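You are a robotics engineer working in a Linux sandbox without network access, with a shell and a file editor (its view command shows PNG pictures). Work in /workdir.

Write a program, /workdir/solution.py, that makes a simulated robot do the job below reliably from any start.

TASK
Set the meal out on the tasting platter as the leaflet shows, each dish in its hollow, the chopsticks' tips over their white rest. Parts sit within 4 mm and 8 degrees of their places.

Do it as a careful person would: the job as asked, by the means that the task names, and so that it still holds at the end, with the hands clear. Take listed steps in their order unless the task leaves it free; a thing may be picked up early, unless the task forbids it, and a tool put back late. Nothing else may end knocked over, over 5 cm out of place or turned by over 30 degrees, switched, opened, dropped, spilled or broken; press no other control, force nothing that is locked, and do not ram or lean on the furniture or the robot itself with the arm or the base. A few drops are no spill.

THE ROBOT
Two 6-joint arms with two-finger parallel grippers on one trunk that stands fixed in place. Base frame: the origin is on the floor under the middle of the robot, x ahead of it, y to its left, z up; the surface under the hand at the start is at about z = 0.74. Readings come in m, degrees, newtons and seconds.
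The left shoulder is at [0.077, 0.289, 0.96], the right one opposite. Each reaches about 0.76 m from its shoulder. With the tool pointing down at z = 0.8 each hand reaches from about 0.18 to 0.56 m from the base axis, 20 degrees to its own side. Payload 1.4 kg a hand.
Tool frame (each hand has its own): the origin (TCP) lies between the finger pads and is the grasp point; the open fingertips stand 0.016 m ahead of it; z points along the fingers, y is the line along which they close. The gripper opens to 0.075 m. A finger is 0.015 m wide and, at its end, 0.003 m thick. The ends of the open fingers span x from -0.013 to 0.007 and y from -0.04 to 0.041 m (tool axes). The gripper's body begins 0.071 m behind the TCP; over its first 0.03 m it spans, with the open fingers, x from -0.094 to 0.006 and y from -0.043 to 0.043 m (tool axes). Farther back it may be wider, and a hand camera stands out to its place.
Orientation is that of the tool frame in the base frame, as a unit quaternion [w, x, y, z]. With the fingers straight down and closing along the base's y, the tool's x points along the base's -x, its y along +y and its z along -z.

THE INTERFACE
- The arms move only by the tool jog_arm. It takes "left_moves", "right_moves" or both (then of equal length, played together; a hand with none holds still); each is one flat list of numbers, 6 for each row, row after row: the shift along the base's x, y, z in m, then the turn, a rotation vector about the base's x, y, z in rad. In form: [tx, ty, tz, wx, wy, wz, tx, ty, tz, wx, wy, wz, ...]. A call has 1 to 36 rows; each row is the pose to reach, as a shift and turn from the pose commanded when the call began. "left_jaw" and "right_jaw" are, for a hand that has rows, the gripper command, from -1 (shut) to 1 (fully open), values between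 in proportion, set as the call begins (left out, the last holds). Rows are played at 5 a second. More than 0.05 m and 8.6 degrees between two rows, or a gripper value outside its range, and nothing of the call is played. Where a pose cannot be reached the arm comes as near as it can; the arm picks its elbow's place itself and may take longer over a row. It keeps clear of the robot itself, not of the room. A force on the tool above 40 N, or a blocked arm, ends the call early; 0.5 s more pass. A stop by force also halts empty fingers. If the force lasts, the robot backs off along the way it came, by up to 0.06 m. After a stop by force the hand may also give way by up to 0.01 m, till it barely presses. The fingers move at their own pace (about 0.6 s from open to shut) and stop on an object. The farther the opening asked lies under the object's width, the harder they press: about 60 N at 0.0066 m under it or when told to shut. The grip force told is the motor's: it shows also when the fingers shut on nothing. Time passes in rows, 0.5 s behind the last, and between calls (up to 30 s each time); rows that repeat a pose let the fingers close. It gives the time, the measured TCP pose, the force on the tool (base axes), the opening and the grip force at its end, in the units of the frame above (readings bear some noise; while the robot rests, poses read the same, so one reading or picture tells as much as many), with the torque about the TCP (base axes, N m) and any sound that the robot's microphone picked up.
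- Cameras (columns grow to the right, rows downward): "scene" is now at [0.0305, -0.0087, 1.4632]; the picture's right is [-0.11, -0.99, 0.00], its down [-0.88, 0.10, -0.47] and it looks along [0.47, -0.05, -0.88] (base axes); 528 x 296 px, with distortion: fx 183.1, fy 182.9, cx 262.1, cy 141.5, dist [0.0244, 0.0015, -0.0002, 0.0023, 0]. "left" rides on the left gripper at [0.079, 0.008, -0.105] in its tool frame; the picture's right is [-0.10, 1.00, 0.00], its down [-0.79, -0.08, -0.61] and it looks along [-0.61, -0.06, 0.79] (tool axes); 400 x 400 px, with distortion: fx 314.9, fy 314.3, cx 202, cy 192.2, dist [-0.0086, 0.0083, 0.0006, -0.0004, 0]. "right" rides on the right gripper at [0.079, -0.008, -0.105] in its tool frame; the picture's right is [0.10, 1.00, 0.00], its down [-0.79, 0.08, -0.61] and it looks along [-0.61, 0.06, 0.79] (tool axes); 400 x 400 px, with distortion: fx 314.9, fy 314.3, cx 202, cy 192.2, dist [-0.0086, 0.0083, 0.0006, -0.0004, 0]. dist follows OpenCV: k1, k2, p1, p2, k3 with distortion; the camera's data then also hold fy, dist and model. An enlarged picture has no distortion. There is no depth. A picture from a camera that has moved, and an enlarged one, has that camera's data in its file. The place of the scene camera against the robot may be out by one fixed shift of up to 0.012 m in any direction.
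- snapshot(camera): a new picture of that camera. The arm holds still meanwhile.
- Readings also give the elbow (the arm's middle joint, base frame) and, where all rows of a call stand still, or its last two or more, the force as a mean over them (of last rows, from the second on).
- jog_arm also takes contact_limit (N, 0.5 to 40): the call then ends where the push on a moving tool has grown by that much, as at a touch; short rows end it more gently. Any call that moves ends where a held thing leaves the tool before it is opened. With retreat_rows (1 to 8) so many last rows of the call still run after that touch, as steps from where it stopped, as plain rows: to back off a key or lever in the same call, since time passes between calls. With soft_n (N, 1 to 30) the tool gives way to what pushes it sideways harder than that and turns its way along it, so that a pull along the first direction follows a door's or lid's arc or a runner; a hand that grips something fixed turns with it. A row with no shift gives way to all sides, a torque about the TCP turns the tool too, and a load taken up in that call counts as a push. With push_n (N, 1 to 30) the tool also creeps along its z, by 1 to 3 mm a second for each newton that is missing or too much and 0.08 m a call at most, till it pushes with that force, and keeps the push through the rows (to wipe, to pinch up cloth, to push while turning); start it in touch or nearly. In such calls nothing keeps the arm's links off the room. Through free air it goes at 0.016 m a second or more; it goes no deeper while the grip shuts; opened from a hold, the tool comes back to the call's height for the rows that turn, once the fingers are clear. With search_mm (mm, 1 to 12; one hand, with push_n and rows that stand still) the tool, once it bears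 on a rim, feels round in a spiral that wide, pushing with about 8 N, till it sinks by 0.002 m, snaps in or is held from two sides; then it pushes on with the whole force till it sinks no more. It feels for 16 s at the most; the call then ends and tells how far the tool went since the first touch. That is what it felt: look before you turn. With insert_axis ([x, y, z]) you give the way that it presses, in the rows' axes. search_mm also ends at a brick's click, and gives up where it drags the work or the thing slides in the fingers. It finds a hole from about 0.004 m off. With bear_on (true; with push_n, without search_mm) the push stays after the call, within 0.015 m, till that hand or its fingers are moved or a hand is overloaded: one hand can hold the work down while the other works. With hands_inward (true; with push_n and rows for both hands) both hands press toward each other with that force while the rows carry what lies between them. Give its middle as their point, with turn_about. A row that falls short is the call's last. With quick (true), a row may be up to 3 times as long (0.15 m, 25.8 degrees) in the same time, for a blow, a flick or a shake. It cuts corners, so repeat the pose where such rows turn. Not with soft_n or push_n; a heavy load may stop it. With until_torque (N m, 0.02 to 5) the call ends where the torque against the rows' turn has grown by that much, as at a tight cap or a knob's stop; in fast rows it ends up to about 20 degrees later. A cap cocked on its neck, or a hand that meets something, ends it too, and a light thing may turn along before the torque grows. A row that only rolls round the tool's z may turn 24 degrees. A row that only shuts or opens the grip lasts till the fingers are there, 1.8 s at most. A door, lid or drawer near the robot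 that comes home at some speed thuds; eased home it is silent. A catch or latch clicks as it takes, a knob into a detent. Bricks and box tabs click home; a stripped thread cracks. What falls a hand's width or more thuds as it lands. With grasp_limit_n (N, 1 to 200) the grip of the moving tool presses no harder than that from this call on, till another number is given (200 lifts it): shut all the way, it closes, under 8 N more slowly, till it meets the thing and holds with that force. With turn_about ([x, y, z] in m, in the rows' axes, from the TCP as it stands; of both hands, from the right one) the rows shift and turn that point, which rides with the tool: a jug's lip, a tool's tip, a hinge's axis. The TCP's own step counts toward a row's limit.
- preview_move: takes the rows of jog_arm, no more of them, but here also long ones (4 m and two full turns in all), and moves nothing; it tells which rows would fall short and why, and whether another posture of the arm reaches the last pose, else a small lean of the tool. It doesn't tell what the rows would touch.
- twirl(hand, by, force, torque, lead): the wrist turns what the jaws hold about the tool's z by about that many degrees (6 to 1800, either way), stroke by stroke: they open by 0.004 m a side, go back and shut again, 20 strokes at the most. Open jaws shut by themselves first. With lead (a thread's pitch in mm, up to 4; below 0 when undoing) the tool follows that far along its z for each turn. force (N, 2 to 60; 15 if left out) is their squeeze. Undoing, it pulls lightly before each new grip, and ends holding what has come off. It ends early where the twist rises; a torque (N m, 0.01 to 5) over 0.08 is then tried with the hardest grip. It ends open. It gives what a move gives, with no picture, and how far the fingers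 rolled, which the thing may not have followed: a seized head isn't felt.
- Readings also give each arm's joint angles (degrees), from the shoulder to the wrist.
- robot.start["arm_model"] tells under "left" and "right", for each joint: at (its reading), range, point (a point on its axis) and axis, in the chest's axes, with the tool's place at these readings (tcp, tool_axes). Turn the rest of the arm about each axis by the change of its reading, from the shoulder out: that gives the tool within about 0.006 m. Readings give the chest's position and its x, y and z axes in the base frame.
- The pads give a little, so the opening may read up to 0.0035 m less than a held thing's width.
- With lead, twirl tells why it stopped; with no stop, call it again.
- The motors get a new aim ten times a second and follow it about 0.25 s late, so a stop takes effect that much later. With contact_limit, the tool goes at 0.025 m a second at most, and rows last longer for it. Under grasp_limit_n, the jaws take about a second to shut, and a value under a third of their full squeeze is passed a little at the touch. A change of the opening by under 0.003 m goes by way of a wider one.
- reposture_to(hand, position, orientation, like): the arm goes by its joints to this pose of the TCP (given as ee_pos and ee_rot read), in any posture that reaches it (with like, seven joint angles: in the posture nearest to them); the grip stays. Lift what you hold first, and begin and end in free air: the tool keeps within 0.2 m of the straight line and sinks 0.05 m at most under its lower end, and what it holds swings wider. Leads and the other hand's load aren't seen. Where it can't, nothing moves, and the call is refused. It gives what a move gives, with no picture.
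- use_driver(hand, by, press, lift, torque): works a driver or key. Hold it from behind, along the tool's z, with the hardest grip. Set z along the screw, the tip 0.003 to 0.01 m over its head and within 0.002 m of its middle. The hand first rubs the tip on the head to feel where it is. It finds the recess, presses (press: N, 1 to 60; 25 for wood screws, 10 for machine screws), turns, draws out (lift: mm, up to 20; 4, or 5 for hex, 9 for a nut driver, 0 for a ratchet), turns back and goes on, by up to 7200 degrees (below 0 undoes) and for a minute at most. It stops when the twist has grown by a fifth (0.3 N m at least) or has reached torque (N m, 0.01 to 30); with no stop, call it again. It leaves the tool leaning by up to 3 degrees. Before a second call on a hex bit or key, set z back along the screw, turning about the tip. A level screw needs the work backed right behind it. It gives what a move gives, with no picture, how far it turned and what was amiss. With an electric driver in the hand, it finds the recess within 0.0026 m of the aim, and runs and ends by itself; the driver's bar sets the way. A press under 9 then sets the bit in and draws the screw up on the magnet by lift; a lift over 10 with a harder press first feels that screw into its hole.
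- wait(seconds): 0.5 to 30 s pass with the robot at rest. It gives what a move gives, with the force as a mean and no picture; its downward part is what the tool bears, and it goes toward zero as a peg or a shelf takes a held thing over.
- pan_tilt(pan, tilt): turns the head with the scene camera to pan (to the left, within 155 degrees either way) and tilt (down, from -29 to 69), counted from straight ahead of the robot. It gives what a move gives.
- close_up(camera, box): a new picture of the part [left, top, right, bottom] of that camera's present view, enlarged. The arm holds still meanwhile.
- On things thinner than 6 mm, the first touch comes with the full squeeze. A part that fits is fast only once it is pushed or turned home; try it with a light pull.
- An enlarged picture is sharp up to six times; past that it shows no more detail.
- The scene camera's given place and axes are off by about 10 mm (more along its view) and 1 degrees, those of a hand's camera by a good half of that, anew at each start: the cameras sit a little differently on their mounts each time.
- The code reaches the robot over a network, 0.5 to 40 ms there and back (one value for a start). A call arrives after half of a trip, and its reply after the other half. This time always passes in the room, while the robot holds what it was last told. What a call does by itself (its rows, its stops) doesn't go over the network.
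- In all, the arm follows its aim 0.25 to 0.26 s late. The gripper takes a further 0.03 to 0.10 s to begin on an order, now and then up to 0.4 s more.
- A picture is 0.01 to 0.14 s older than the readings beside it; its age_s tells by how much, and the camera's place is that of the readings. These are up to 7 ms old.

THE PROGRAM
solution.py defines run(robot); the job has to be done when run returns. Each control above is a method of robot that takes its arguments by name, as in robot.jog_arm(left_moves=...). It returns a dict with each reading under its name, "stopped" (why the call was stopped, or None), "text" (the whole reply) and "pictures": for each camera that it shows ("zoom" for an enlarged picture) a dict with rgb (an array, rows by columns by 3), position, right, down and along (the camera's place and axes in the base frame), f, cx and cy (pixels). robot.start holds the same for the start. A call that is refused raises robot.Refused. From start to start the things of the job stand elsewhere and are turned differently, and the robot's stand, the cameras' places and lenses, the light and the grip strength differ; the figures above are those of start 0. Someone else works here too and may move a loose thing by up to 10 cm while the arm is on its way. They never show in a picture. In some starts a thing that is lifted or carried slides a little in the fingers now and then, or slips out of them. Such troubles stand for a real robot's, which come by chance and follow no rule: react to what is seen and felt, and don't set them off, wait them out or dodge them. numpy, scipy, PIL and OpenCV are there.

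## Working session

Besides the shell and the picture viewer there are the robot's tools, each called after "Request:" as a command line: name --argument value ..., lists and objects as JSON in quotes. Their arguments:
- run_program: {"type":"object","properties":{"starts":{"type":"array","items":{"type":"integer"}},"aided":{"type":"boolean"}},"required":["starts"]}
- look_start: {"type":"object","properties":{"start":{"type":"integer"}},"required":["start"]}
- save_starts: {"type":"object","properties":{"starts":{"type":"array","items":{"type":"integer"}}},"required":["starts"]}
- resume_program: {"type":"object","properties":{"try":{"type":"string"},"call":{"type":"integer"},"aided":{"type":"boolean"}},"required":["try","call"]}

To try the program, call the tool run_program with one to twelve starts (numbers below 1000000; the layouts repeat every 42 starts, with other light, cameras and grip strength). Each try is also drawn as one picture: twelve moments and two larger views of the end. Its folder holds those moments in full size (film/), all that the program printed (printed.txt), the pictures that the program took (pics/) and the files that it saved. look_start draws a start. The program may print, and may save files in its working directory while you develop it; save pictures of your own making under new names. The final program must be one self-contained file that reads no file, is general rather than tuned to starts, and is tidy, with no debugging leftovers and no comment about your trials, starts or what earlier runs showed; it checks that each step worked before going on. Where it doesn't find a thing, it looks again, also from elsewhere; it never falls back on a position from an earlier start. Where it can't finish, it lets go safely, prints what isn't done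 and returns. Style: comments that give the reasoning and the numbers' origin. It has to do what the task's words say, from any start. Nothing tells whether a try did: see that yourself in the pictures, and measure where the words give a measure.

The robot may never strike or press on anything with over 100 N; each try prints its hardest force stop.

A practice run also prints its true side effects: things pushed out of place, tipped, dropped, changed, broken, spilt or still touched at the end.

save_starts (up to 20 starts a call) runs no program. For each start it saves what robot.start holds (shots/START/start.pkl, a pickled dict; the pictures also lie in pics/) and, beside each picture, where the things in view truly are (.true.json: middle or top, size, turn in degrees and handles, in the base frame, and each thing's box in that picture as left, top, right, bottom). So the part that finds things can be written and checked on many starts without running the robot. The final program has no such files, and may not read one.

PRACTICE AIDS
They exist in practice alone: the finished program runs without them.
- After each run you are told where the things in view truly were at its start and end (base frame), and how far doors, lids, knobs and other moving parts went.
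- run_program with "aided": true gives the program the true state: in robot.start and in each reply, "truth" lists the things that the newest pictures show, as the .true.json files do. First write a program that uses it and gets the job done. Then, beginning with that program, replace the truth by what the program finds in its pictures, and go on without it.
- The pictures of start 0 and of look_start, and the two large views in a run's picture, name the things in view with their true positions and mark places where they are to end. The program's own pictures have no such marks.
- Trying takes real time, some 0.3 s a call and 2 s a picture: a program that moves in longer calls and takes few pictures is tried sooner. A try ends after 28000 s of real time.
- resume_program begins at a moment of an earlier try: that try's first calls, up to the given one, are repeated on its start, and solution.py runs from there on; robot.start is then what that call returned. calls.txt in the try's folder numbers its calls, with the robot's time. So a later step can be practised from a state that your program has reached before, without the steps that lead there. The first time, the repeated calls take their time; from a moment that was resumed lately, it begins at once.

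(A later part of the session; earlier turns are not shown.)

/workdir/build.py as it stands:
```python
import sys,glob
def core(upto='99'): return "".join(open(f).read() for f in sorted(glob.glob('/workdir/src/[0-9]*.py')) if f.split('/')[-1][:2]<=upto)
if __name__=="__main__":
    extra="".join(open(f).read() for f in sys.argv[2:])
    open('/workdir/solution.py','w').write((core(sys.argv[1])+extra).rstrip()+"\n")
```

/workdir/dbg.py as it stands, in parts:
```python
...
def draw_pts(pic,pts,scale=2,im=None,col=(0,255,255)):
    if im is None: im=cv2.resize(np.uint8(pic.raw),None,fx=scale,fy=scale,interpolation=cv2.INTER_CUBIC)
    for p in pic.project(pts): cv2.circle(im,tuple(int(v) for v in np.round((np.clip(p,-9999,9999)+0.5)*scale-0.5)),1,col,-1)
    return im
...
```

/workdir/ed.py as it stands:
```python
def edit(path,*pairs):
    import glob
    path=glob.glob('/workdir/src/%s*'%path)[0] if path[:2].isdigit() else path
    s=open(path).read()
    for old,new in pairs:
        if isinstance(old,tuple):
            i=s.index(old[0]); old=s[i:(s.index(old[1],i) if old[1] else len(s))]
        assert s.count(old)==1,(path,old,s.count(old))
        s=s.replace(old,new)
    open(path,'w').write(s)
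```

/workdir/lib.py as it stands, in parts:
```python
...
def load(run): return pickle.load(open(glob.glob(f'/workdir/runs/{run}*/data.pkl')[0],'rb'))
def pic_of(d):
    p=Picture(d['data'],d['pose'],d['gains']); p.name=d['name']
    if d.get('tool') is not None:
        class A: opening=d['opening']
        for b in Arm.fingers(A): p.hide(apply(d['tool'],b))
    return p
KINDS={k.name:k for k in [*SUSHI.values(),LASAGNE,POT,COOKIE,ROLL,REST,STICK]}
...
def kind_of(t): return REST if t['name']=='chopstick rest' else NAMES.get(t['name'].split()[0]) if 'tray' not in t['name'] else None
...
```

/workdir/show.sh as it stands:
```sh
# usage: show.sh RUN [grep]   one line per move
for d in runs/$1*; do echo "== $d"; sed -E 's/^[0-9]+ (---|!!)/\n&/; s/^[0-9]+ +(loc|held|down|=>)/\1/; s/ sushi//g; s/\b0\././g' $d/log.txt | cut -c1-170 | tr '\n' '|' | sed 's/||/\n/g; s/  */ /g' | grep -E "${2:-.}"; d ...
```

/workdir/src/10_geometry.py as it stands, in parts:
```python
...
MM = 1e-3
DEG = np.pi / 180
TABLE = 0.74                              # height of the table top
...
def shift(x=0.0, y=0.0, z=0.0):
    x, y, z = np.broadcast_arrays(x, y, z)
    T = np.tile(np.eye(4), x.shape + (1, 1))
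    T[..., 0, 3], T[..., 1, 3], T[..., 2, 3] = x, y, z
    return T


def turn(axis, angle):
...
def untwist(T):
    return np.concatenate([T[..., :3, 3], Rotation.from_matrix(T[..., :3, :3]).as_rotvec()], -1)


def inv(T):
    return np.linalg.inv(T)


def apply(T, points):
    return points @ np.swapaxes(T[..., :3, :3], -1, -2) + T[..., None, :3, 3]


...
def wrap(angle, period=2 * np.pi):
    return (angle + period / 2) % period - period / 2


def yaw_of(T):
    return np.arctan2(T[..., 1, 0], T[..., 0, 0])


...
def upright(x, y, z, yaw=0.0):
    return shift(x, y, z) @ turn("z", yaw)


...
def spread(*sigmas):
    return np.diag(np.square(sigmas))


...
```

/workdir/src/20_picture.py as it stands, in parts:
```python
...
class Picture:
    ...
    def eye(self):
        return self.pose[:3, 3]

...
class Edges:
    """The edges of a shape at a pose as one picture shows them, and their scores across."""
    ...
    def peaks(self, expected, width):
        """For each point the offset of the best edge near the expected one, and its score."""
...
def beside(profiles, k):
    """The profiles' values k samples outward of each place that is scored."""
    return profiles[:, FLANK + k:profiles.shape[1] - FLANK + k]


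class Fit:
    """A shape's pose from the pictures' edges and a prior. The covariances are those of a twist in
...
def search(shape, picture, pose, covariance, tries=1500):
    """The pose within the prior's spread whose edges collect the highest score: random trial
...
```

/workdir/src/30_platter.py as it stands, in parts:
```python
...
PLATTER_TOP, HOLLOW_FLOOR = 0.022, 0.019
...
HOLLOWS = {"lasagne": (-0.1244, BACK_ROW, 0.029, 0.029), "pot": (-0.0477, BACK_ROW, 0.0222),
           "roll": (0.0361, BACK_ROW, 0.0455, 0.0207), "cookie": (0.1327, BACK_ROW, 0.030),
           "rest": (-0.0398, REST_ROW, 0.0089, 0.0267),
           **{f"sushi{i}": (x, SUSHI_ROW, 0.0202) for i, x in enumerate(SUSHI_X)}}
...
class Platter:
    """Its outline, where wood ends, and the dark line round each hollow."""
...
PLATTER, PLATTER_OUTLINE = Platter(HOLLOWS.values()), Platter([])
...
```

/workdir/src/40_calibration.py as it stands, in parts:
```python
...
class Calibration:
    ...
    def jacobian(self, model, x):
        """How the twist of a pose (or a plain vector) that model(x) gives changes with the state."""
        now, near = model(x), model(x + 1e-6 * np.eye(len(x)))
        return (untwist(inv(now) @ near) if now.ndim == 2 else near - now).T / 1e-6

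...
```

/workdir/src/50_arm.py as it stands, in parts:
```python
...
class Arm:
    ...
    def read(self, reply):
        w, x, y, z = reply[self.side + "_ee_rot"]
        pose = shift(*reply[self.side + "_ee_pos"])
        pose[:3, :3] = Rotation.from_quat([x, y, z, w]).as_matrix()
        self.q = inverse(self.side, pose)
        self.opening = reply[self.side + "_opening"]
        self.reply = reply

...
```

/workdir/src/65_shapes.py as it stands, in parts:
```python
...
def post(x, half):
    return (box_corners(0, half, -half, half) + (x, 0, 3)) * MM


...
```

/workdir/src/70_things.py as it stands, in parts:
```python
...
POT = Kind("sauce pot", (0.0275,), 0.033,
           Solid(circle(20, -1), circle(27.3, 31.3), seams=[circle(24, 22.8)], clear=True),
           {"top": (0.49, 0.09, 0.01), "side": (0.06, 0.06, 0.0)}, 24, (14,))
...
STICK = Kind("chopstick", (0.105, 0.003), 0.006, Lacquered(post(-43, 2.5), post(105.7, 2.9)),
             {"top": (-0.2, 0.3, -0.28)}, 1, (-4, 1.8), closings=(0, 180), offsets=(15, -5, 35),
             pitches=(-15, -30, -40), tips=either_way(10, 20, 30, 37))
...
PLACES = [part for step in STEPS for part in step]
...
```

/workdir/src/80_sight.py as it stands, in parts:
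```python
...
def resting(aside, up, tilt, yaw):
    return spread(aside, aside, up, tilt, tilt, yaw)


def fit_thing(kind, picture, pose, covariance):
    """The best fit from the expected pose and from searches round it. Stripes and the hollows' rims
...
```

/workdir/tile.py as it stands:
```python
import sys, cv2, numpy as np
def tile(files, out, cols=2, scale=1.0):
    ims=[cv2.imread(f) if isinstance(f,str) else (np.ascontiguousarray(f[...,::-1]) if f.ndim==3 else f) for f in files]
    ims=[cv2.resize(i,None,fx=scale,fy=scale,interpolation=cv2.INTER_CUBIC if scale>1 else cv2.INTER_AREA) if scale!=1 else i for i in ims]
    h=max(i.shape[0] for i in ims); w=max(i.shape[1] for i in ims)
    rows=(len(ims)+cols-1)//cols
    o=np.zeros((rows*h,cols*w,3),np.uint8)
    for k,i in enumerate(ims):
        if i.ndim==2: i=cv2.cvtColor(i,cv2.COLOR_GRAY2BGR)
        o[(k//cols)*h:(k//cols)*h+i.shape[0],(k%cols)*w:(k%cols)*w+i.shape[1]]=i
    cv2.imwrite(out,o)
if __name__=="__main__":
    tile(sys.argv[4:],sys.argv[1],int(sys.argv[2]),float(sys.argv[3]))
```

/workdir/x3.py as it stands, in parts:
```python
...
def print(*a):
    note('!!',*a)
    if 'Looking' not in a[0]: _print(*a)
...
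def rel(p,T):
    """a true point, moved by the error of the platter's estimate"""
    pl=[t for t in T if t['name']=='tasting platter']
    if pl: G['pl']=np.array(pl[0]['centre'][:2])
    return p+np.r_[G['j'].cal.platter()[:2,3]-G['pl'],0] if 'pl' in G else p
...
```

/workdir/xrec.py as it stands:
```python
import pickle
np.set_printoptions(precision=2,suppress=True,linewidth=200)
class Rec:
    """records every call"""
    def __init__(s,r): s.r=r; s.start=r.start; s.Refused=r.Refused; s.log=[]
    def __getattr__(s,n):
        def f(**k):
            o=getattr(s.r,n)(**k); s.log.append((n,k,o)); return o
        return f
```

```bash
cd /workdir && cat > v3.py <<'EOF'
from lib import *
class H(Platter):
    def edges(s,eye):
        e=Platter.edges(s,eye); k=e[3]==1; return tuple(x[k] for x in e)
class Lin(Platter):
    def score(s,pr,kind):
        L=np.exp(pr[...,0]); w=pr[...,1]*L
        return (beside(w,-2)-beside(w,2))/(0.045*beside(L,-4))
for f in sorted(glob.glob('runs/018*/data.pkl')):
    C=[d for d in pickle.load(open(f,'rb')) if d['tag']=='close']; d=C[2]; p=pic_of(d); P=d['platter']
    fit=Fit(H(HOLLOWS.values()),[p],P,spread(*[5*MM]*3,*[.1*DEG]*3)); dd=untwist(inv(P)@fit.pose)
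    print(f[5:16],p.size,'f %.0f'%p.focal[0],'hollow fit %.2f'%fit.share,'world shift',(fit.pose-P)[:3,3]*1e3,'end',((inv(C[-1]['pose'])@C[-1]['platter']-inv(d['pose'])@P)[:3,3])*1e3)
    for sh in (PLATTER_OUTLINE,Lin([])):
        e=Edges(sh,fit.pose,p,4); o,s=e.peaks(np.zeros(len(e.local)),3); n=np.where(np.abs(np.abs(e.local[:,0])-0.185)<1e-4,np.sign(e.local[:,0]),0),np.where(np.abs(np.abs(e.local[:,1])-0.125)<1e-4,np.sign(e.local[:,1]),0)
        N=np.c_[n[0],n[1],0*n[0]]; mm=(e.jacobian[:,:3]*N).sum(1)*1e-3; W=np.round(N@P[:3,:3].T)
        print('   ',*['%s %.1f(z%.0f)'%(nm,np.median((o/mm)[k]),e.local[k,2].mean()*1e3) for nm,k in (('near',W[:,0]<0),('far',W[:,0]>0),('left',W[:,1]>0),('right',W[:,1]<0))])
    # things at the end, with the camera pose from the hollows
    dl=C[-1]; q=pic_of(dl); q.pose=P@inv(fit.pose)@p.pose; pl=[t for t in dl['truth'] if t['name']=='tasting platter'][0]; out=[]
    for t in dl['truth']:
        k=kind_of(t)
        if k:
            T=upright(*(np.array(t['centre'][:2])+P[:2,3]-pl['centre'][:2]),0.777 if k is STICK else 0.759,t['yaw']*DEG); ft=fit_thing(k,q,T,resting(2*MM,.5*MM,.7*DEG,2*DEG))
            out.append('%s %s'%(k.name[:4],((ft.pose-T)[:2,3]*1e3).round(1)))
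    print('   ',*out)
EOF
OMP_NUM_THREADS=1 python3 v3.py; python3 - <<'EOF'
exec(open('/workdir/lib.py').read())
d=[d for d in load('018_start0') if d['tag']=='close'][-1]; p=pic_of(d); im=cv2.resize(np.uint8(np.clip(p.raw*1.4,0,255)),None,fx=2.5,fy=2.5,interpolation=cv2.INTER_CUBIC)
for n,T in d['things']:
    k=KINDS[n]; draw_pts(p,apply(T,k.shape.edges(apply(inv(T),p.eye[None])[0])[0]),2.5,im)
P=d['platter']; draw_pts(p,apply(P,PLATTER_OUTLINE.edges(apply(inv(P),p.eye[None])[0])[0]),2.5,im,(255,0,255))
tile([im],'/workdir/my/a.png',1)
EOF
```

```text
018_start0/ [528 296] f 860 hollow fit 0.94 world shift [ 0.69 -0.23 -1.2 ] end [-0.22 -0.91 -0.09]
    near -1.2(z0) far 0.7(z22) left 0.9(z21) right 0.4(z21)
    near -1.4(z0) far -0.3(z22) left -0.4(z21) right -0.7(z21)
    nori [ 0.3 -0.3] cucu [-0.2  0.6] sesa [0.4 0.2] sesa [-0.4 -0. ] nori [ 0.5 -1.3] cucu [ 0.5 -0.3] lasa [ 0.3 -1.2] sauc [-1.7 -0.4] summ [-1.7 -0.2] cook [-0.3  0.7] whit [ 0.6 -1. ] chop [-0.1  1.7] chop [-0.5  1.6]
018_start1/ [528 296] f 766 hollow fit 0.99 world shift [ 0.37  0.02 -0.83] end [-0.17 -0.77  0.46]
    near -1.3(z0) far 0.8(z22) left 0.4(z21) right 0.4(z21)
    near -1.4(z0) far -0.3(z22) left -0.7(z21) right -0.6(z21)
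    nori [-0.4  0.1] cucu [-0.3 -1.1] sesa [0.3 0.2] sesa [ 0.4 -0.2] nori [0.4 0.2] cucu [0.1 0.7] lasa [-0.2  0.4] sauc [-1.5  0.3] summ [-1.4  0.4] cook [-0.4  1.4] whit [0.8 0.6] chop [0.1 1.7] chop [0.1 1.5]
018_start8/ [528 296] f 713 hollow fit 0.99 world shift [ 0.31 -0.05 -0.8 ] end [-0.09 -0.98  0.36]
    near -0.9(z0) far 2.0(z22) left 0.4(z21) right 0.4(z21)
    near -1.3(z0) far -0.2(z22) left -1.1(z21) right -1.0(z21)
    nori [-1.1 -0.9] cucu [-0.1 -1.6] sesa [ 0.1 -0.5] sesa [-0.2 -0.5] nori [0.5 0. ] cucu [-0.8 -0.3] lasa [-0.6 -0.6] sauc [-1.7 -1. ] summ [ 0.  -0.3] cook [-0.   0.3] whit [ 0.  -0.5] chop [-0.6  0.7] chop [0.2 0.9]
018_start9/ [528 296] f 895 hollow fit 0.99 world shift [ 0.52 -0.13 -1.03] end [-0.08 -0.2  -0.15]
    near -0.5(z0) far 0.4(z22) left 0.6(z21) right 0.5(z21)
    near -0.9(z0) far -0.6(z22) left -0.6(z21) right -0.6(z21)
    nori [-0.4  0.6] cucu [ 0.2 -1.3] sesa [-0.5  0.1] sesa [ 0.1 -0.3] nori [-0.8 -1.4] cucu [0.  0.6] lasa [ 0.5 -0.1] sauc [-0.6  0.4] summ [-0.3 -0.2] cook [ 0.1 -1. ] whit [-0.6 -0.4] chop [-1.7 -1.7] chop [-0.8 -1.7]
```

View /workdir/my/a.png

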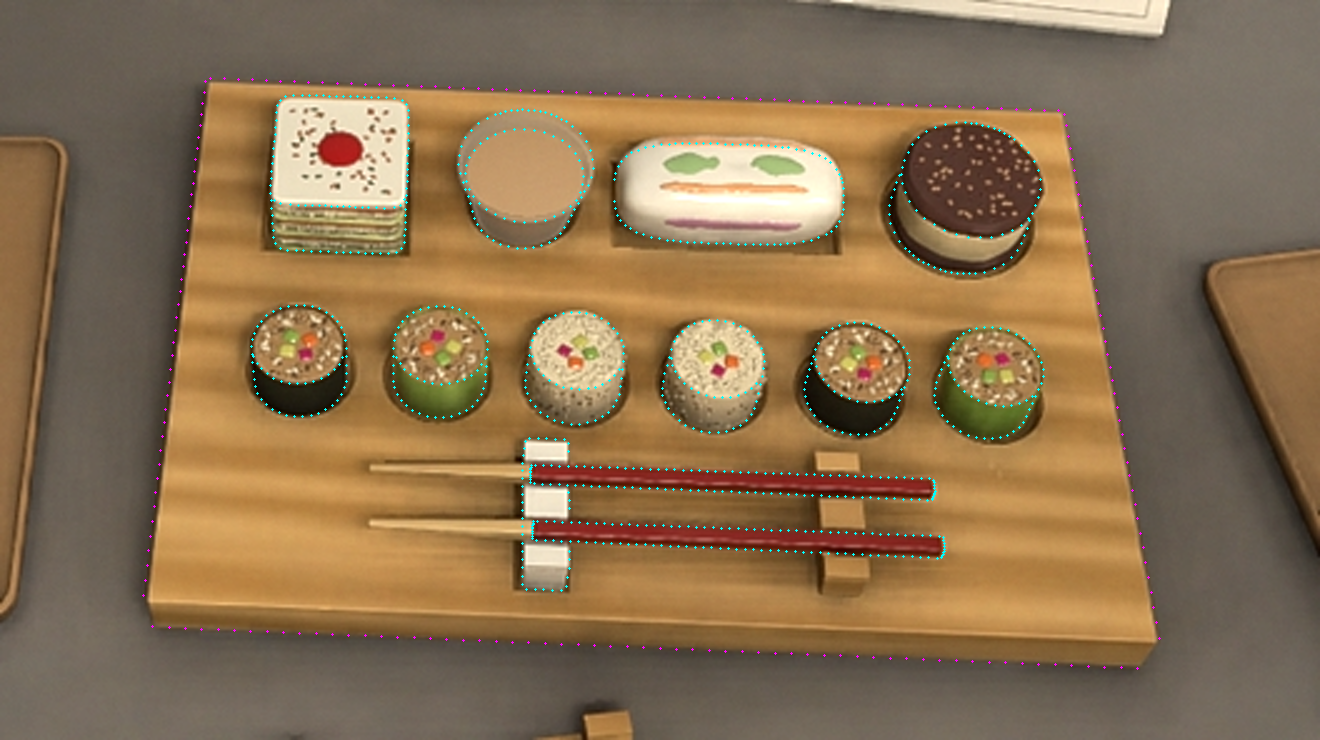

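```bash
cd /workdir && python3 - <<'EOF'
from ed import edit
edit('30',
("PLATTER_HALF = np.array([0.185, 0.125])","PLATTER_HALF = np.array([0.1843, 0.1245])"),
("hollow * (HOLLOW_FLOOR + 0.5 * MM))","np.where(hollow, HOLLOW_FLOOR + 0.5 * MM, 1.5 * MM))"),
("        ending = (beside(warmth, -2) - beside(warmth, 2)) / 0.045\n","        ending = -rise(profiles, 1) / 0.04\n"))
edit('20',("class Fit:",'''def rise(profiles, channel):
    """The step outward in warmth or greenness. Weighted by brightness, the step's blur is centred on
    the edge whatever the background is."""
    light = np.exp(profiles[..., 0])
    weighted = profiles[..., channel] * light
    return (beside(weighted, 2) - beside(weighted, -2)) / beside(light, -4)


class Fit:'''))
edit('65',(("        # Weighted by brightness","\n\ndef circle"),"        return rise(profiles, 2) / 0.035\n"))
edit('70',("post(-43, 2.5), post(105.7, 2.9)","post(-43.7, 2.5), post(105.3, 2.9)"),
("    return kind, shift(*HOLLOWS[name][:2], HOLLOW_FLOOR)","    return kind, shift(*HOLLOWS[name][:2], HOLLOW_FLOOR - MM * (kind is POT))     # the pot's is deeper"))
EOF
cat > sc.py <<'EOF'
"""summary of aided runs: python3 sc.py 018"""
from lib import *
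import re
def score(pl,things):
    """pl=(x,y,yaw); things=[(kind,x,y,z,yaw,tilt)]"""
    P=upright(pl[0],pl[1],TABLE,pl[2]*DEG); best=None
    for dy in np.arange(-.5,.51,.1):
        Q=P@turn('z',dy*DEG); out=[]
        for k,place in PLACES:
            g=(Q@place@k.middle)[:3]; c=[t for t in things if t[0] is k]
            if not c: out.append((k.name,99,0,0)); continue
            t=min(c,key=lambda t:np.linalg.norm(t[1:4]-g)); a=0 if k.round else abs(wrap(t[4]*DEG-yaw_of(Q),2*np.pi/len(k.turns)))/DEG
            out.append((k.name,np.linalg.norm(t[1:4]-g)*1e3,a,0 if k is STICK and t[5]>30 else t[5]))
        e=sum(min(o[1],4)**2 for o in out)
        if best is None or e<best[0]: best=e,out
    return best[1]
def brief(out):
    w=sorted(out,key=lambda o:-o[1]); ok=all(o[1]<=4 and o[2]<=8 and o[3]<=8 for o in out)
    return ('OK  ' if ok else 'FAIL')+' '+' '.join('%s %.1f'%(o[0][:5],o[1]) for o in w[:3])+' turn %.0f tilt %.0f'%(max(o[2] for o in out),max(o[3] for o in out))
if __name__=='__main__':
  for d in sorted(glob.glob(f'runs/{sys.argv[1]}*'),key=lambda d:int(d.split('start')[1])):
    L=open(d+'/log.txt').read(); D=pickle.load(open(d+'/data.pkl','rb')); T=[x for x in D if x['tag']=='pano'][-1]['truth']; s=''
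    if T:
        pl=[t for t in T if t['name']=='tasting platter'][0]
        s=brief(score((*pl['centre'][:2],pl['yaw']),[(kind_of(t),*t['centre'],t['yaw'],t['tilt']) for t in T if kind_of(t)]))
    print(d[5:],s,'| moves',L.count(' --- '),'relay',L.count('RELAY'),'round',L.count(' round'),'astray',L.count('astray'))
    for l in L.split('\n'):
        m=re.search(r'seen \[(.*?)\].*true \[(.*?)\] tilt (\d+)',l)
        if m:
            a,b=(np.array(x.split(),float) for x in m.groups()[:2])
            if np.linalg.norm(b)<15 and (np.linalg.norm(b)>2.8 or np.linalg.norm(a-b)>2.2 or int(m[3])>3): print('     ',name,l[:90])
        if ' --- ' in l: name=l.split()[2]
        if '!!' in l and 'set out' not in l or 'MISSING' in l or 'Traceback' in l or 'Error' in l or l.startswith('CALL'): print('     ',l[:130])
EOF
OMP_NUM_THREADS=1 python3 sc.py 018; python3 build.py 90 xrec.py x3.py
```

```text
018_start0 OK   nori  2.1 sesam 1.9 cucum 1.4 turn 1 tilt 0 | moves 15 relay 0 round 0 astray 0
      sauce 97   => seen [-1.9 0.2 0.0] 0d true [0.3 0.8 -1.5] tilt 0
      chopstick 443   => seen [-2.8 0.9 -0.1] 0d true [-0.6 -0.8 0.0] tilt 0
      chopstick 493   => seen [-2.3 1.7 -0.1] 0d true [-0.6 0.2 0.0] tilt 0
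018_start1 OK   lasag 2.2 nori  1.9 cooki 1.9 turn 1 tilt 0 | moves 15 relay 0 round 0 astray 0
      sauce 86   => seen [-3.2 -0.8 0.0] 0d true [-0.7 -0.1 -1.5] tilt 0
      sauce 114   => seen [-0.8 -1.0 0.0] 0d true [1.2 -1.1 -1.5] tilt 0
      cucumber 316   => seen [0.4 2.8 0.0] 0d true [1.5 -1.2 -0.5] tilt 0
018_start8 OK   lasag 3.6 chops 3.0 sauce 2.9 turn 2 tilt 0 | moves 13 relay 0 round 0 astray 0
      sauce 87   => seen [-0.0 0.9 0.0] 0d true [2.0 2.1 -1.5] tilt 0
      lasagne 124   => seen [1.9 1.8 -0.1] 2d true [2.3 2.8 0.0] tilt 0
      cucumber 261   => seen [0.3 -1.4 -0.0] 0d true [1.4 0.8 -0.5] tilt 0
      chopstick 426   => seen [-1.4 -2.3 -0.0] 1d true [0.2 -2.9 0.0] tilt 0
018_start9 FAIL chops 2.5 cooki 2.1 nori  2.0 turn 1 tilt 19 | moves 14 relay 1 round 0 astray 0
      cucumber 265   => seen [0.7 -2.1 -0.0] 0d true [1.8 0.4 -0.5] tilt 0
      chopstick 452   => seen [-1.0 -1.2 -0.0] 0d true [0.5 0.6 0.0] tilt 0
      chopstick 481   => seen [0.2 -0.2 -0.0] 1d true [1.5 1.5 1.0] tilt 19
```

```bash
cd /workdir && bash show.sh 018_start8 '(lasagne \[.*loc|chopstick \[)' | sed -E 's/\|[0-9]+ survey[^|]*//'; bash show.sh 018_start9 'chopstick \[|RELAY' | sed -E 's/\|[0-9]+ survey[^|]*//'
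```

```text
== runs/018_start8
87 --- lasagne [38.1 -34.4] 2.39 right tilt 35|loc .95 [1.3 1.1 -1.0]|loc .90 [2.5 .6 -1.0]|held .90 .88 d [-.5 .5 -1.3] e [1.5 1.4 .3] 0|held .87 .85 d [.4 .0 -.4] e [-.6 -.9 -.4] 1|held .86 .85 d [.3 -.1 -.4] e [-1.1 .2 .3] 1|held .88 .82 d [.3 -.2 -.3] e [-1.1 -.4 -.6] 1|held .84 .88 d [.2 -.2 -.2] e [-2.3 -1.1 -.3] 1|down [.2 .9 -.2] F 2.50 tilt 36|=> seen [1.9 1.8 -.1] 2d true [2.3 2.8 .0] tilt 0
370 --- chopstick [22.7 12.6] .89 left tilt 10|loc .92 [-1.0 1.3 -.0]|loc .79 [-1.7 1.1 .2]|held .80 .86 d [-.0 -.1 -.1] e [-2.3 .8 -1.9] 11|held 1.00 1.00 d [-.0 -.1 -.1] e [.5 .4 -1.6] 1|down [.7 -.8 .2] F 1.60 tilt 0|=> seen [-.6 -.7 -.0] 0d true [.0 -1.6 .0] tilt 0
397 --- chopstick [20.3 12.2] 3.84 left tilt 31|loc 1.00 [-1.6 1.4 .1]|loc .94 [-1.7 1.3 .7]|held .83 1.00 d [-.6 .0 -5.0] e [-.5 1.6 2.7] 28|held 1.00 1.00 d [-.1 -.1 -.1] e [-.6 3.1 2.6] 4|down [-.5 -.3 .2] F 2.80 tilt 14|=> seen [-1.4 -2.3 -.0] 1d true [.2 -2.9 .0] tilt 0
== runs/018_start9
265 --- cucumber [65.9 25.9] 3.17 left tilt 28|loc .94 [-3.2 1.5 .5]|loc .94 [-3.9 .7 -.3]|held .93 .91 d [-1.3 -.0 -.9] e [-4.4 .6 .7] 0|275 RELAY/BACK [32.0 11.2 74.0]|held .93 .95 d [.1 -.0 .2] e [-.7 -.7 3.1] 0|held .91 .95 d [.0 -.1 .0] e [-2.4 -.4 2.8] 1|held .89 .91 d [.0 -.1 -.0] e [-2.0 -.2 3.0] 1|held .93 .93 d [-.1 -.1 .1] e [-2.5 -1.2 2.5] 0|down [4.6 -2.5 2.0] F 7.60 tilt 31|=> seen [.2 213.3 -.0] 0d true [1.0 215.6 -.5] tilt 0
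424 --- chopstick [29.6 -4.1] 1.69 right tilt 15|loc 1.00 [-.3 -.8 -.2]|loc 1.00 [-.2 -1.0 -.5]|held 1.00 1.00 d [.0 .0 .1] e [.3 -1.8 -1.4] 0|held 1.00 1.00 d [-.0 .2 -.0] e [.1 -.4 -1.5] 9|down [.8 -.8 -1.1] F 2.60 tilt 18|=> seen [-1.0 -1.2 -.0] 0d true [.5 .6 .0] tilt 0
452 --- chopstick [32.0 -3.9] 2.62 right tilt 15|loc 1.00 [.6 -.6 -.1]|loc 1.00 [.6 -.9 -.3]|held 1.00 1.00 d [.1 .0 .1] e [.2 -1.1 -1.5] 1|held 1.00 1.00 d [-.1 -.1 -.1] e [-.9 -1.2 -.6] 20|down [1.4 -.2 -.3] F 2.20 tilt 25|=> seen [.2 -.2 -.0] 1d true [1.5 1.5 1.0] tilt 19
```

```bash
cd /workdir; wc -l src/*; ls; ls runs | tail -5
```

```text
  170 src/10_geometry.py
  186 src/20_picture.py
   73 src/30_platter.py
  120 src/40_calibration.py
  130 src/50_arm.py
  181 src/60_eyes.py
   83 src/65_shapes.py
  131 src/70_things.py
  187 src/75_planner.py
  267 src/80_sight.py
  314 src/90_job.py
 1842 total
ba.py
ba2.py
build.py
dbg.py
ed.py
ev_hand.py
ev_pano.py
fake.py
kin.py
kin0.py
lib.py
lib0.py
mk.py
my
pics
plan_test.py
replay.py
runs
sc.py
shots
show.sh
solution.py
src
src_bak1
start0
t.py
t2.py
tile.py
tune.py
v1.py
v2.py
v3.py
v4.py
vis0.py
x1.py
x2.py
x3.py
x4.py
xrec.py
017_start3
018_start0
018_start1
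018_start8
018_start9
```

```bash
cd /workdir; cat src/90_job*
```

```text
# ---------------------------------------------------------------- the job

GRIP_FORCE = 12.0                         # ample for 100 g, and gentle on food
# Views of the platter that turn every joint: yaw from the bearing, pitch, lean, distance.
CALIBRATION_VIEWS = [(0, 0, 0, 0.33), (-45, 0, 0, 0.28), (45, 0, 0, 0.28), (0, 25, 0, 0.30),
                     (0, 0, 20, 0.26), (0, 0, -20, 0.26), (-75, 0, 0, 0.24), (75, 0, 0, 0.24), (0, 35, 0, 0.2)]
# Views of the table on an arm's own side: x, y, and yaw from the bearing. The first look along the robot's front.
SEARCH_VIEWS = [(0.25, 0.05, -70), (0.27, 0.3, -100), (0.4, 0.45, 0), (0.45, 0.2, 0), (0.65, 0.35, 0), (0.6, 0.05, 0)]
# The task allows 4 mm and 8 degrees. A part that has just been put down is set right unless it is
# well within that; one that has been passed is touched again only if it has come to the limit.
WELL_IN, JUST_IN = (2.8 * MM, 5 * DEG), (3.8 * MM, 7.5 * DEG)
TRIES = 7                                 # for each part


def parked(side):
    """Out of the scene camera's way and the other arm's; on the left, short of the wall."""
    bearing = {"left": 42, "right": -65}[side] * DEG
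    return shift(*shoulder(side)) @ turn("z", bearing) @ shift(0.21, 0, 0.045) @ pointing(0, 8 * DEG)


def nearest_turn(kind, pose):
    return kind.turns[np.abs(wrap(yaw_of(kind.turns) - yaw_of(pose))).argmin()]


def squared(kind, hold):
    """The hold after the pads have centred the thing and turned a flat side toward them."""
    if not kind.round:
        hold = turn("z", -wrap(np.arctan2(hold[1, 1], hold[0, 1]), np.pi / 2)) @ hold
    if kind is STICK:
        middle = shift(*kind.middle[:3])
        hold = middle @ turn("x", -wrap(np.arctan2(hold[2, 1], hold[1, 1]), np.pi / 2)) @ inv(middle) @ hold
    closing = unit(hold[:3, 1] * (1, 1, 0))
    return shift(*-closing * (closing @ (hold @ (*PAD_MIDDLE, 1))[:3])) @ hold


class Part:
    """One of the leaflet's parts: its kind, its place on the platter, and how work on it stands."""

    def __init__(self, kind, place):
        self.kind, self.place = kind, place
        self.tries, self.placings, self.passed = 0, 0, False


class Job:
    def __init__(self, robot):
        self.cal = Calibration()
        self.arms = {side: Arm(robot, side, self.cal) for side in SIDE}
        self.eyes = Eyes(robot, self.cal, self.arms)
        self.world = World(self.cal)
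        self.planner = Planner(self.cal, self.world)
        self.sight = Sight(self.eyes, self.world)
        self.steps = [[Part(*part) for part in step] for step in STEPS]
        self.hold = None                  # the tool's pose on the thing, while one is held
        self.gripped = 0.0                # the opening when it was taken
        self.searches = 0

    # ------------------------------------------------ getting about

    def travel(self, arm, pose, thing=None):
        """Up as far as the things on the way call for, round the shoulder, and down to the pose."""
        points = HAND_POINTS + HAND_SPREAD * arm.opening
        if thing:
            points = np.r_[points, apply(inv(self.hold), thing.kind.hull)]
        blocks, here = self.world.blocks(thing), arm.pose
        enough = (4 if np.linalg.norm(arm.miss(pose)[:2]) < 0.03 else 12) * MM
        best = (-np.inf,)
        for z in np.arange(min(here[2, 3], pose[2, 3]), 1.01, 0.01):
            start, end = (raised(T, max(z - T[2, 3], 0)) for T in (here, pose))
            for inward in (0, 0.04, -0.04, 0.08, -0.08):
                q = arm.joints(arc(arm.side, start, end, inward))
                own = body_room(arm.side, q)
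                # The way need not keep farther from the robot's body than its ends do.
                room = min(clearance(apply(self.cal.tool(arm.side, q, arm.slack), points), blocks).min(),
                           enough + min(own.min() - min(own[0], own[-1], 0.01), 0) / 3)
                if room > best[0] + 0.5 * MM:
                    best = room, start, end, inward
            if best[0] > enough - MM:
                break
        room, start, end, inward = best
        if room < 0:
            raise Trouble(f"the {arm.side} hand has no free way")
        if start[2, 3] > here[2, 3] + 2 * MM:
            arm.line(start)
        arm.swing(end, 0.13 if thing else 0.2, inward)
        if end[2, 3] > pose[2, 3] + 2 * MM:
            arm.line(pose, 0.06)

    def park(self, *sides):
        for side in sides:
            arm = self.arms[side]
            if np.linalg.norm(arm.miss(parked(side))) > 0.05:
                self.travel(arm, parked(side))

    def use(self, side):
        self.park(*(other for other in SIDE if other != side))
        return self.arms[side]

    def view(self, side, point, yaw, pitch=0, lean=0, distance=0.3):
        """Aim a hand's camera at a point as asked, or else in the most like way that there is room for."""
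        bearing = bearing_of(side, point)
        for nearer, steeper, share in [(0, 0, 1), (0.04, 0, 1), (0.04, 10, 1), (0.07, 10, 1), (0.07, 20, 1),
                                       (0.07, 20, 0.7), (0.1, 25, 0.7), (0.1, 30, 0.4)]:
            axes = pointing(bearing + share * yaw * DEG, (pitch + steeper) * DEG, lean * DEG)
            pose = viewing(side, point - nearer * turn("z", bearing)[:3, 0], distance, axes)
            pose[2, 3] = max(pose[2, 3], TABLE + 0.11)
            q = self.cal.joints(side, pose)
            if (joint_margin(q) > 0 and body_room(side, q) > 0.005
                    and clearance(hand_at(pose, FULL_OPENING), self.world.blocks()) > 0.025):
                self.travel(self.use(side), pose)
                return True
        return False

    # ------------------------------------------------ finding out how things stand

    def calibrate(self, side):
        seen = 0
        for view in CALIBRATION_VIEWS * 2:
            if seen < len(CALIBRATION_VIEWS) - 2 and self.view(
                    side, self.cal.platter()[:3, 3] + (0, 0.03 * SIDE[side], PLATTER_TOP), *view):
                picture = self.eyes.take(side)
                if seen < 2:
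                    self.eyes.balance_on_wood(picture)
                self.eyes.fit_fingertips(picture)
                seen += self.eyes.fit_platter(picture, [thing.hull for thing in self.world.things], hunt=seen < 5).good
        if seen < 3:
            raise Trouble(f"the {side} hand's camera does not make out the platter")
        self.arms[side].calibrated = True

    def survey(self):
        """Find everything with the scene camera, and with the hands' cameras what that one misses."""
        for side, arm in self.arms.items():
            if not arm.calibrated:
                self.park(*SIDE)
                self.sight.survey()
                self.calibrate(side)
        self.park(*SIDE)
        self.sight.survey()
        if not self.world.complete() and self.searches < 3:
            for (x, y, yaw), side in product(SEARCH_VIEWS, SIDE):
                if not self.world.complete() and self.view(side, np.array([x, y * SIDE[side], TABLE]), yaw * SIDE[side]):
                    self.sight.look_round(self.arms[side])
            self.searches += not self.world.complete()

    def offset(self, thing, place):
        """How far a thing is from a place on the platter: the shift of its middle, and the turn."""
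        kind = thing.kind
        error = inv(self.cal.platter() @ place) @ thing.pose
        error = error @ inv(nearest_turn(kind, error))
        turned = untwist(error)[3:] * (kind is not STICK, 1, not kind.round)
        return np.array([np.linalg.norm(error @ kind.middle - kind.middle), np.linalg.norm(turned)])

    def sitting(self, part, limits):
        return [thing for thing in self.world.things
                if thing.kind is part.kind and (self.offset(thing, part.place) < limits).all()]

    def next_move(self):
        """The easiest move of the first step that is not done: a thing and its part."""
        for step in self.steps:
            for part in step:
                part.passed = bool(self.sitting(part, JUST_IN if part.passed or part.placings > 2 else WELL_IN))
            # A thing that lies at a place belongs to that place, and has to be set right before all else.
            near = {part: self.sitting(part, (0.012 if part.kind is STICK else 0.022, np.inf)) for part in step}
            free = [thing for thing in self.world.things if not any(thing in things for things in near.values())]
            waiting = [part for part in step if not part.passed and part.tries < TRIES]
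            moves = ([(thing, part) for part in waiting for thing in near[part]]
                     or [(thing, part) for part in waiting for thing in free if thing.kind is part.kind])
            if moves:
                return min(moves, key=lambda move: self.planner.direct(
                    move[0], move[0].pose, self.cal.platter() @ move[1].place)[0])
        return None

    # ------------------------------------------------ taking a thing

    def take(self, arm, thing, hold):
        kind = thing.kind
        opening = opening_for(kind, hold, True)
        # The scene camera measures against the platter, so it is best for what lies on it.
        sigma = 1 * MM if self.sight.on_platter(thing.pose) and kind is not STICK else 5 * MM
        arm.jaw(opening, rows=2)
        self.travel(arm, stand_off(thing.pose @ hold))
        self.sight.locate(thing, arm, sigma)
        self.travel(arm, raised(thing.pose @ hold, kind.rise))
        self.sight.locate(thing, arm, min(sigma, 2 * MM))
        grasp = thing.pose @ hold
        if np.linalg.norm(arm.miss(grasp)[:2]) > 3 * MM:
            arm.line(raised(grasp, kind.rise), 0.04)
        if np.linalg.norm(arm.miss(grasp)[:2]) > 5 * MM:
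            raise Trouble(f"the hand does not get over the {kind.name}")
        arm.line(raised(grasp, 5 * MM), 0.04)
        for _ in range(3):
            arm.line(grasp, 0.02)
            if abs(arm.miss(grasp)[2]) < 2.2 * MM:
                break
        if np.linalg.norm(arm.miss(grasp)) > 6 * MM:
            raise Trouble(f"the fingers do not get down beside the {kind.name}")
        arm.jaw(0, rows=7, grasp_limit_n=GRIP_FORCE)
        hold = squared(kind, inv(thing.pose) @ arm.pose)
        if abs(arm.opening - (kind.width(hold) if kind is REST else 2 * min(kind.halves))) > (3.5 if kind is STICK else 6) * MM:
            arm.jaw(opening)
            raise Trouble(f"the fingers did not close on the {kind.name}")
        self.hold, self.gripped = hold, arm.opening
        arm.line(raised(arm.pose, 0.02), 0.04)
        self.check_hold(arm, thing)

    def holding(self, arm):
        return self.hold is not None and arm.opening > self.gripped * 0.6

    def check_hold(self, arm, thing):
        if not self.holding(arm):
            raise Trouble(f"the {thing.kind.name} has slipped out")
        self.hold = self.sight.in_hand(thing, arm, self.hold)

    # ------------------------------------------------ putting it down

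    def put(self, arm, thing, place):
        """Set the held thing down. The place is given on the platter, whose pose each picture corrects."""
        def target(near):
            cost, pose = self.planner.puts(arm.side, thing, self.hold[None], self.cal.platter() @ place, near=near)
            if not np.isfinite(cost[0]):
                raise Trouble(f"the {thing.kind.name} cannot be put down as it is held")
            return pose[0] @ self.hold

        def miss():
            return (arm.pose @ inv(self.hold) - goal @ inv(self.hold))[:3, 3]

        goal = target(None)
        self.travel(arm, raised(goal, 0.015), thing)
        for last in (False, False, False, True):
            self.check_hold(arm, thing)
            goal = target(arm.pose)
            arm.line(raised(goal, 0.007), 0.02)
            if np.linalg.norm(miss()[:2]) < (6 if last else 1.8) * MM:
                # The soft arm is aimed a little under the floor, so that the thing surely stands.
                arm.line(raised(goal, -0.0015), 0.015, learn=False)
                if miss()[2] > 1.0 * MM:
                    arm.line(raised(goal, -0.003), 0.015, learn=False)
                if last or np.linalg.norm(miss()[:2]) < 2.2 * MM and miss()[2] < 2.0 * MM:
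                    return self.let_go(arm, thing)
            arm.line(raised(goal, 0.015), 0.04)
        raise Trouble(f"the hand does not get the {thing.kind.name} to its place")

    def let_go(self, arm, thing):
        thing.pose, self.hold = arm.pose @ inv(self.hold), None
        arm.jaw(min(arm.opening + 0.011, FULL_OPENING))
        arm.line(raised(arm.pose, thing.kind.rise + 0.012), 0.04)

    def back_off(self, arm, thing, origin):
        """After a trouble: what is still held goes back to where it came from, and the hand rises."""
        self.planner.failures.append((arm.side, arm.pose))
        if self.holding(arm):
            try:
                arm.line(raised(arm.pose, 0.015), 0.04)
                return self.put(arm, thing, inv(self.cal.platter()) @ origin)
            except Trouble:
                self.lay_down(arm, thing)
        self.hold = None
        arm.line(raised(arm.pose, LIFT), 0.04)

    def lay_down(self, arm, thing):
        """The last resort: straight down till the thing touches something."""
        if self.holding(arm):
            bottom = apply(arm.pose @ inv(self.hold), thing.kind.hull)[:, 2].min()
            try:
                arm.line(raised(arm.pose, TABLE - bottom), 0.02, learn=False, contact_limit=10)
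            except Trouble:
                pass
            arm.jaw(min(arm.opening + 0.011, FULL_OPENING))

    def move(self, thing, part):
        """Bring a thing to its place, or to where it can be taken better."""
        part.tries += 1
        goal, origin = self.cal.platter() @ part.place, thing.pose
        cost, side, hold = self.planner.choose(thing, goal)
        if not np.isfinite(cost):
            raise Trouble(f"the {thing.kind.name} is out of reach")
        arm = self.use(side)
        try:
            self.take(arm, thing, hold)
            direct = self.planner.puts(side, thing, self.hold[None], goal)[0][0]
            detour, spot = np.inf, None
            if direct > RELAY_COST + 0.5:
                detour, spot = self.planner.relay(side, thing, self.hold, goal, self.world.spots(thing, goal))
            relayed = detour + RELAY_COST < direct
            self.put(arm, thing, inv(self.cal.platter()) @ spot if relayed else part.place)
            part.placings += not relayed
        except Trouble:
            self.back_off(arm, thing, origin)
            raise
        finally:
            thing.touched = True

    def run(self):
        troubles = 0
        for side, arm in self.arms.items():
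            arm.swing(parked(side))
        self.eyes.aim_head()
        while troubles < 20:
            try:
                self.survey()
                move = self.next_move()
                if move is None:
                    break
                self.move(*move)
            except Trouble as trouble:
                print("Looking again:", trouble)
                troubles += 1
        self.park(*SIDE)
        undone = [part.kind.name for step in self.steps for part in step if not self.sitting(part, (4 * MM, 8 * DEG))]
        print("Not done: " + ", ".join(undone) if undone else "The meal is set out.")


def run(robot):
    Job(robot).run()
```

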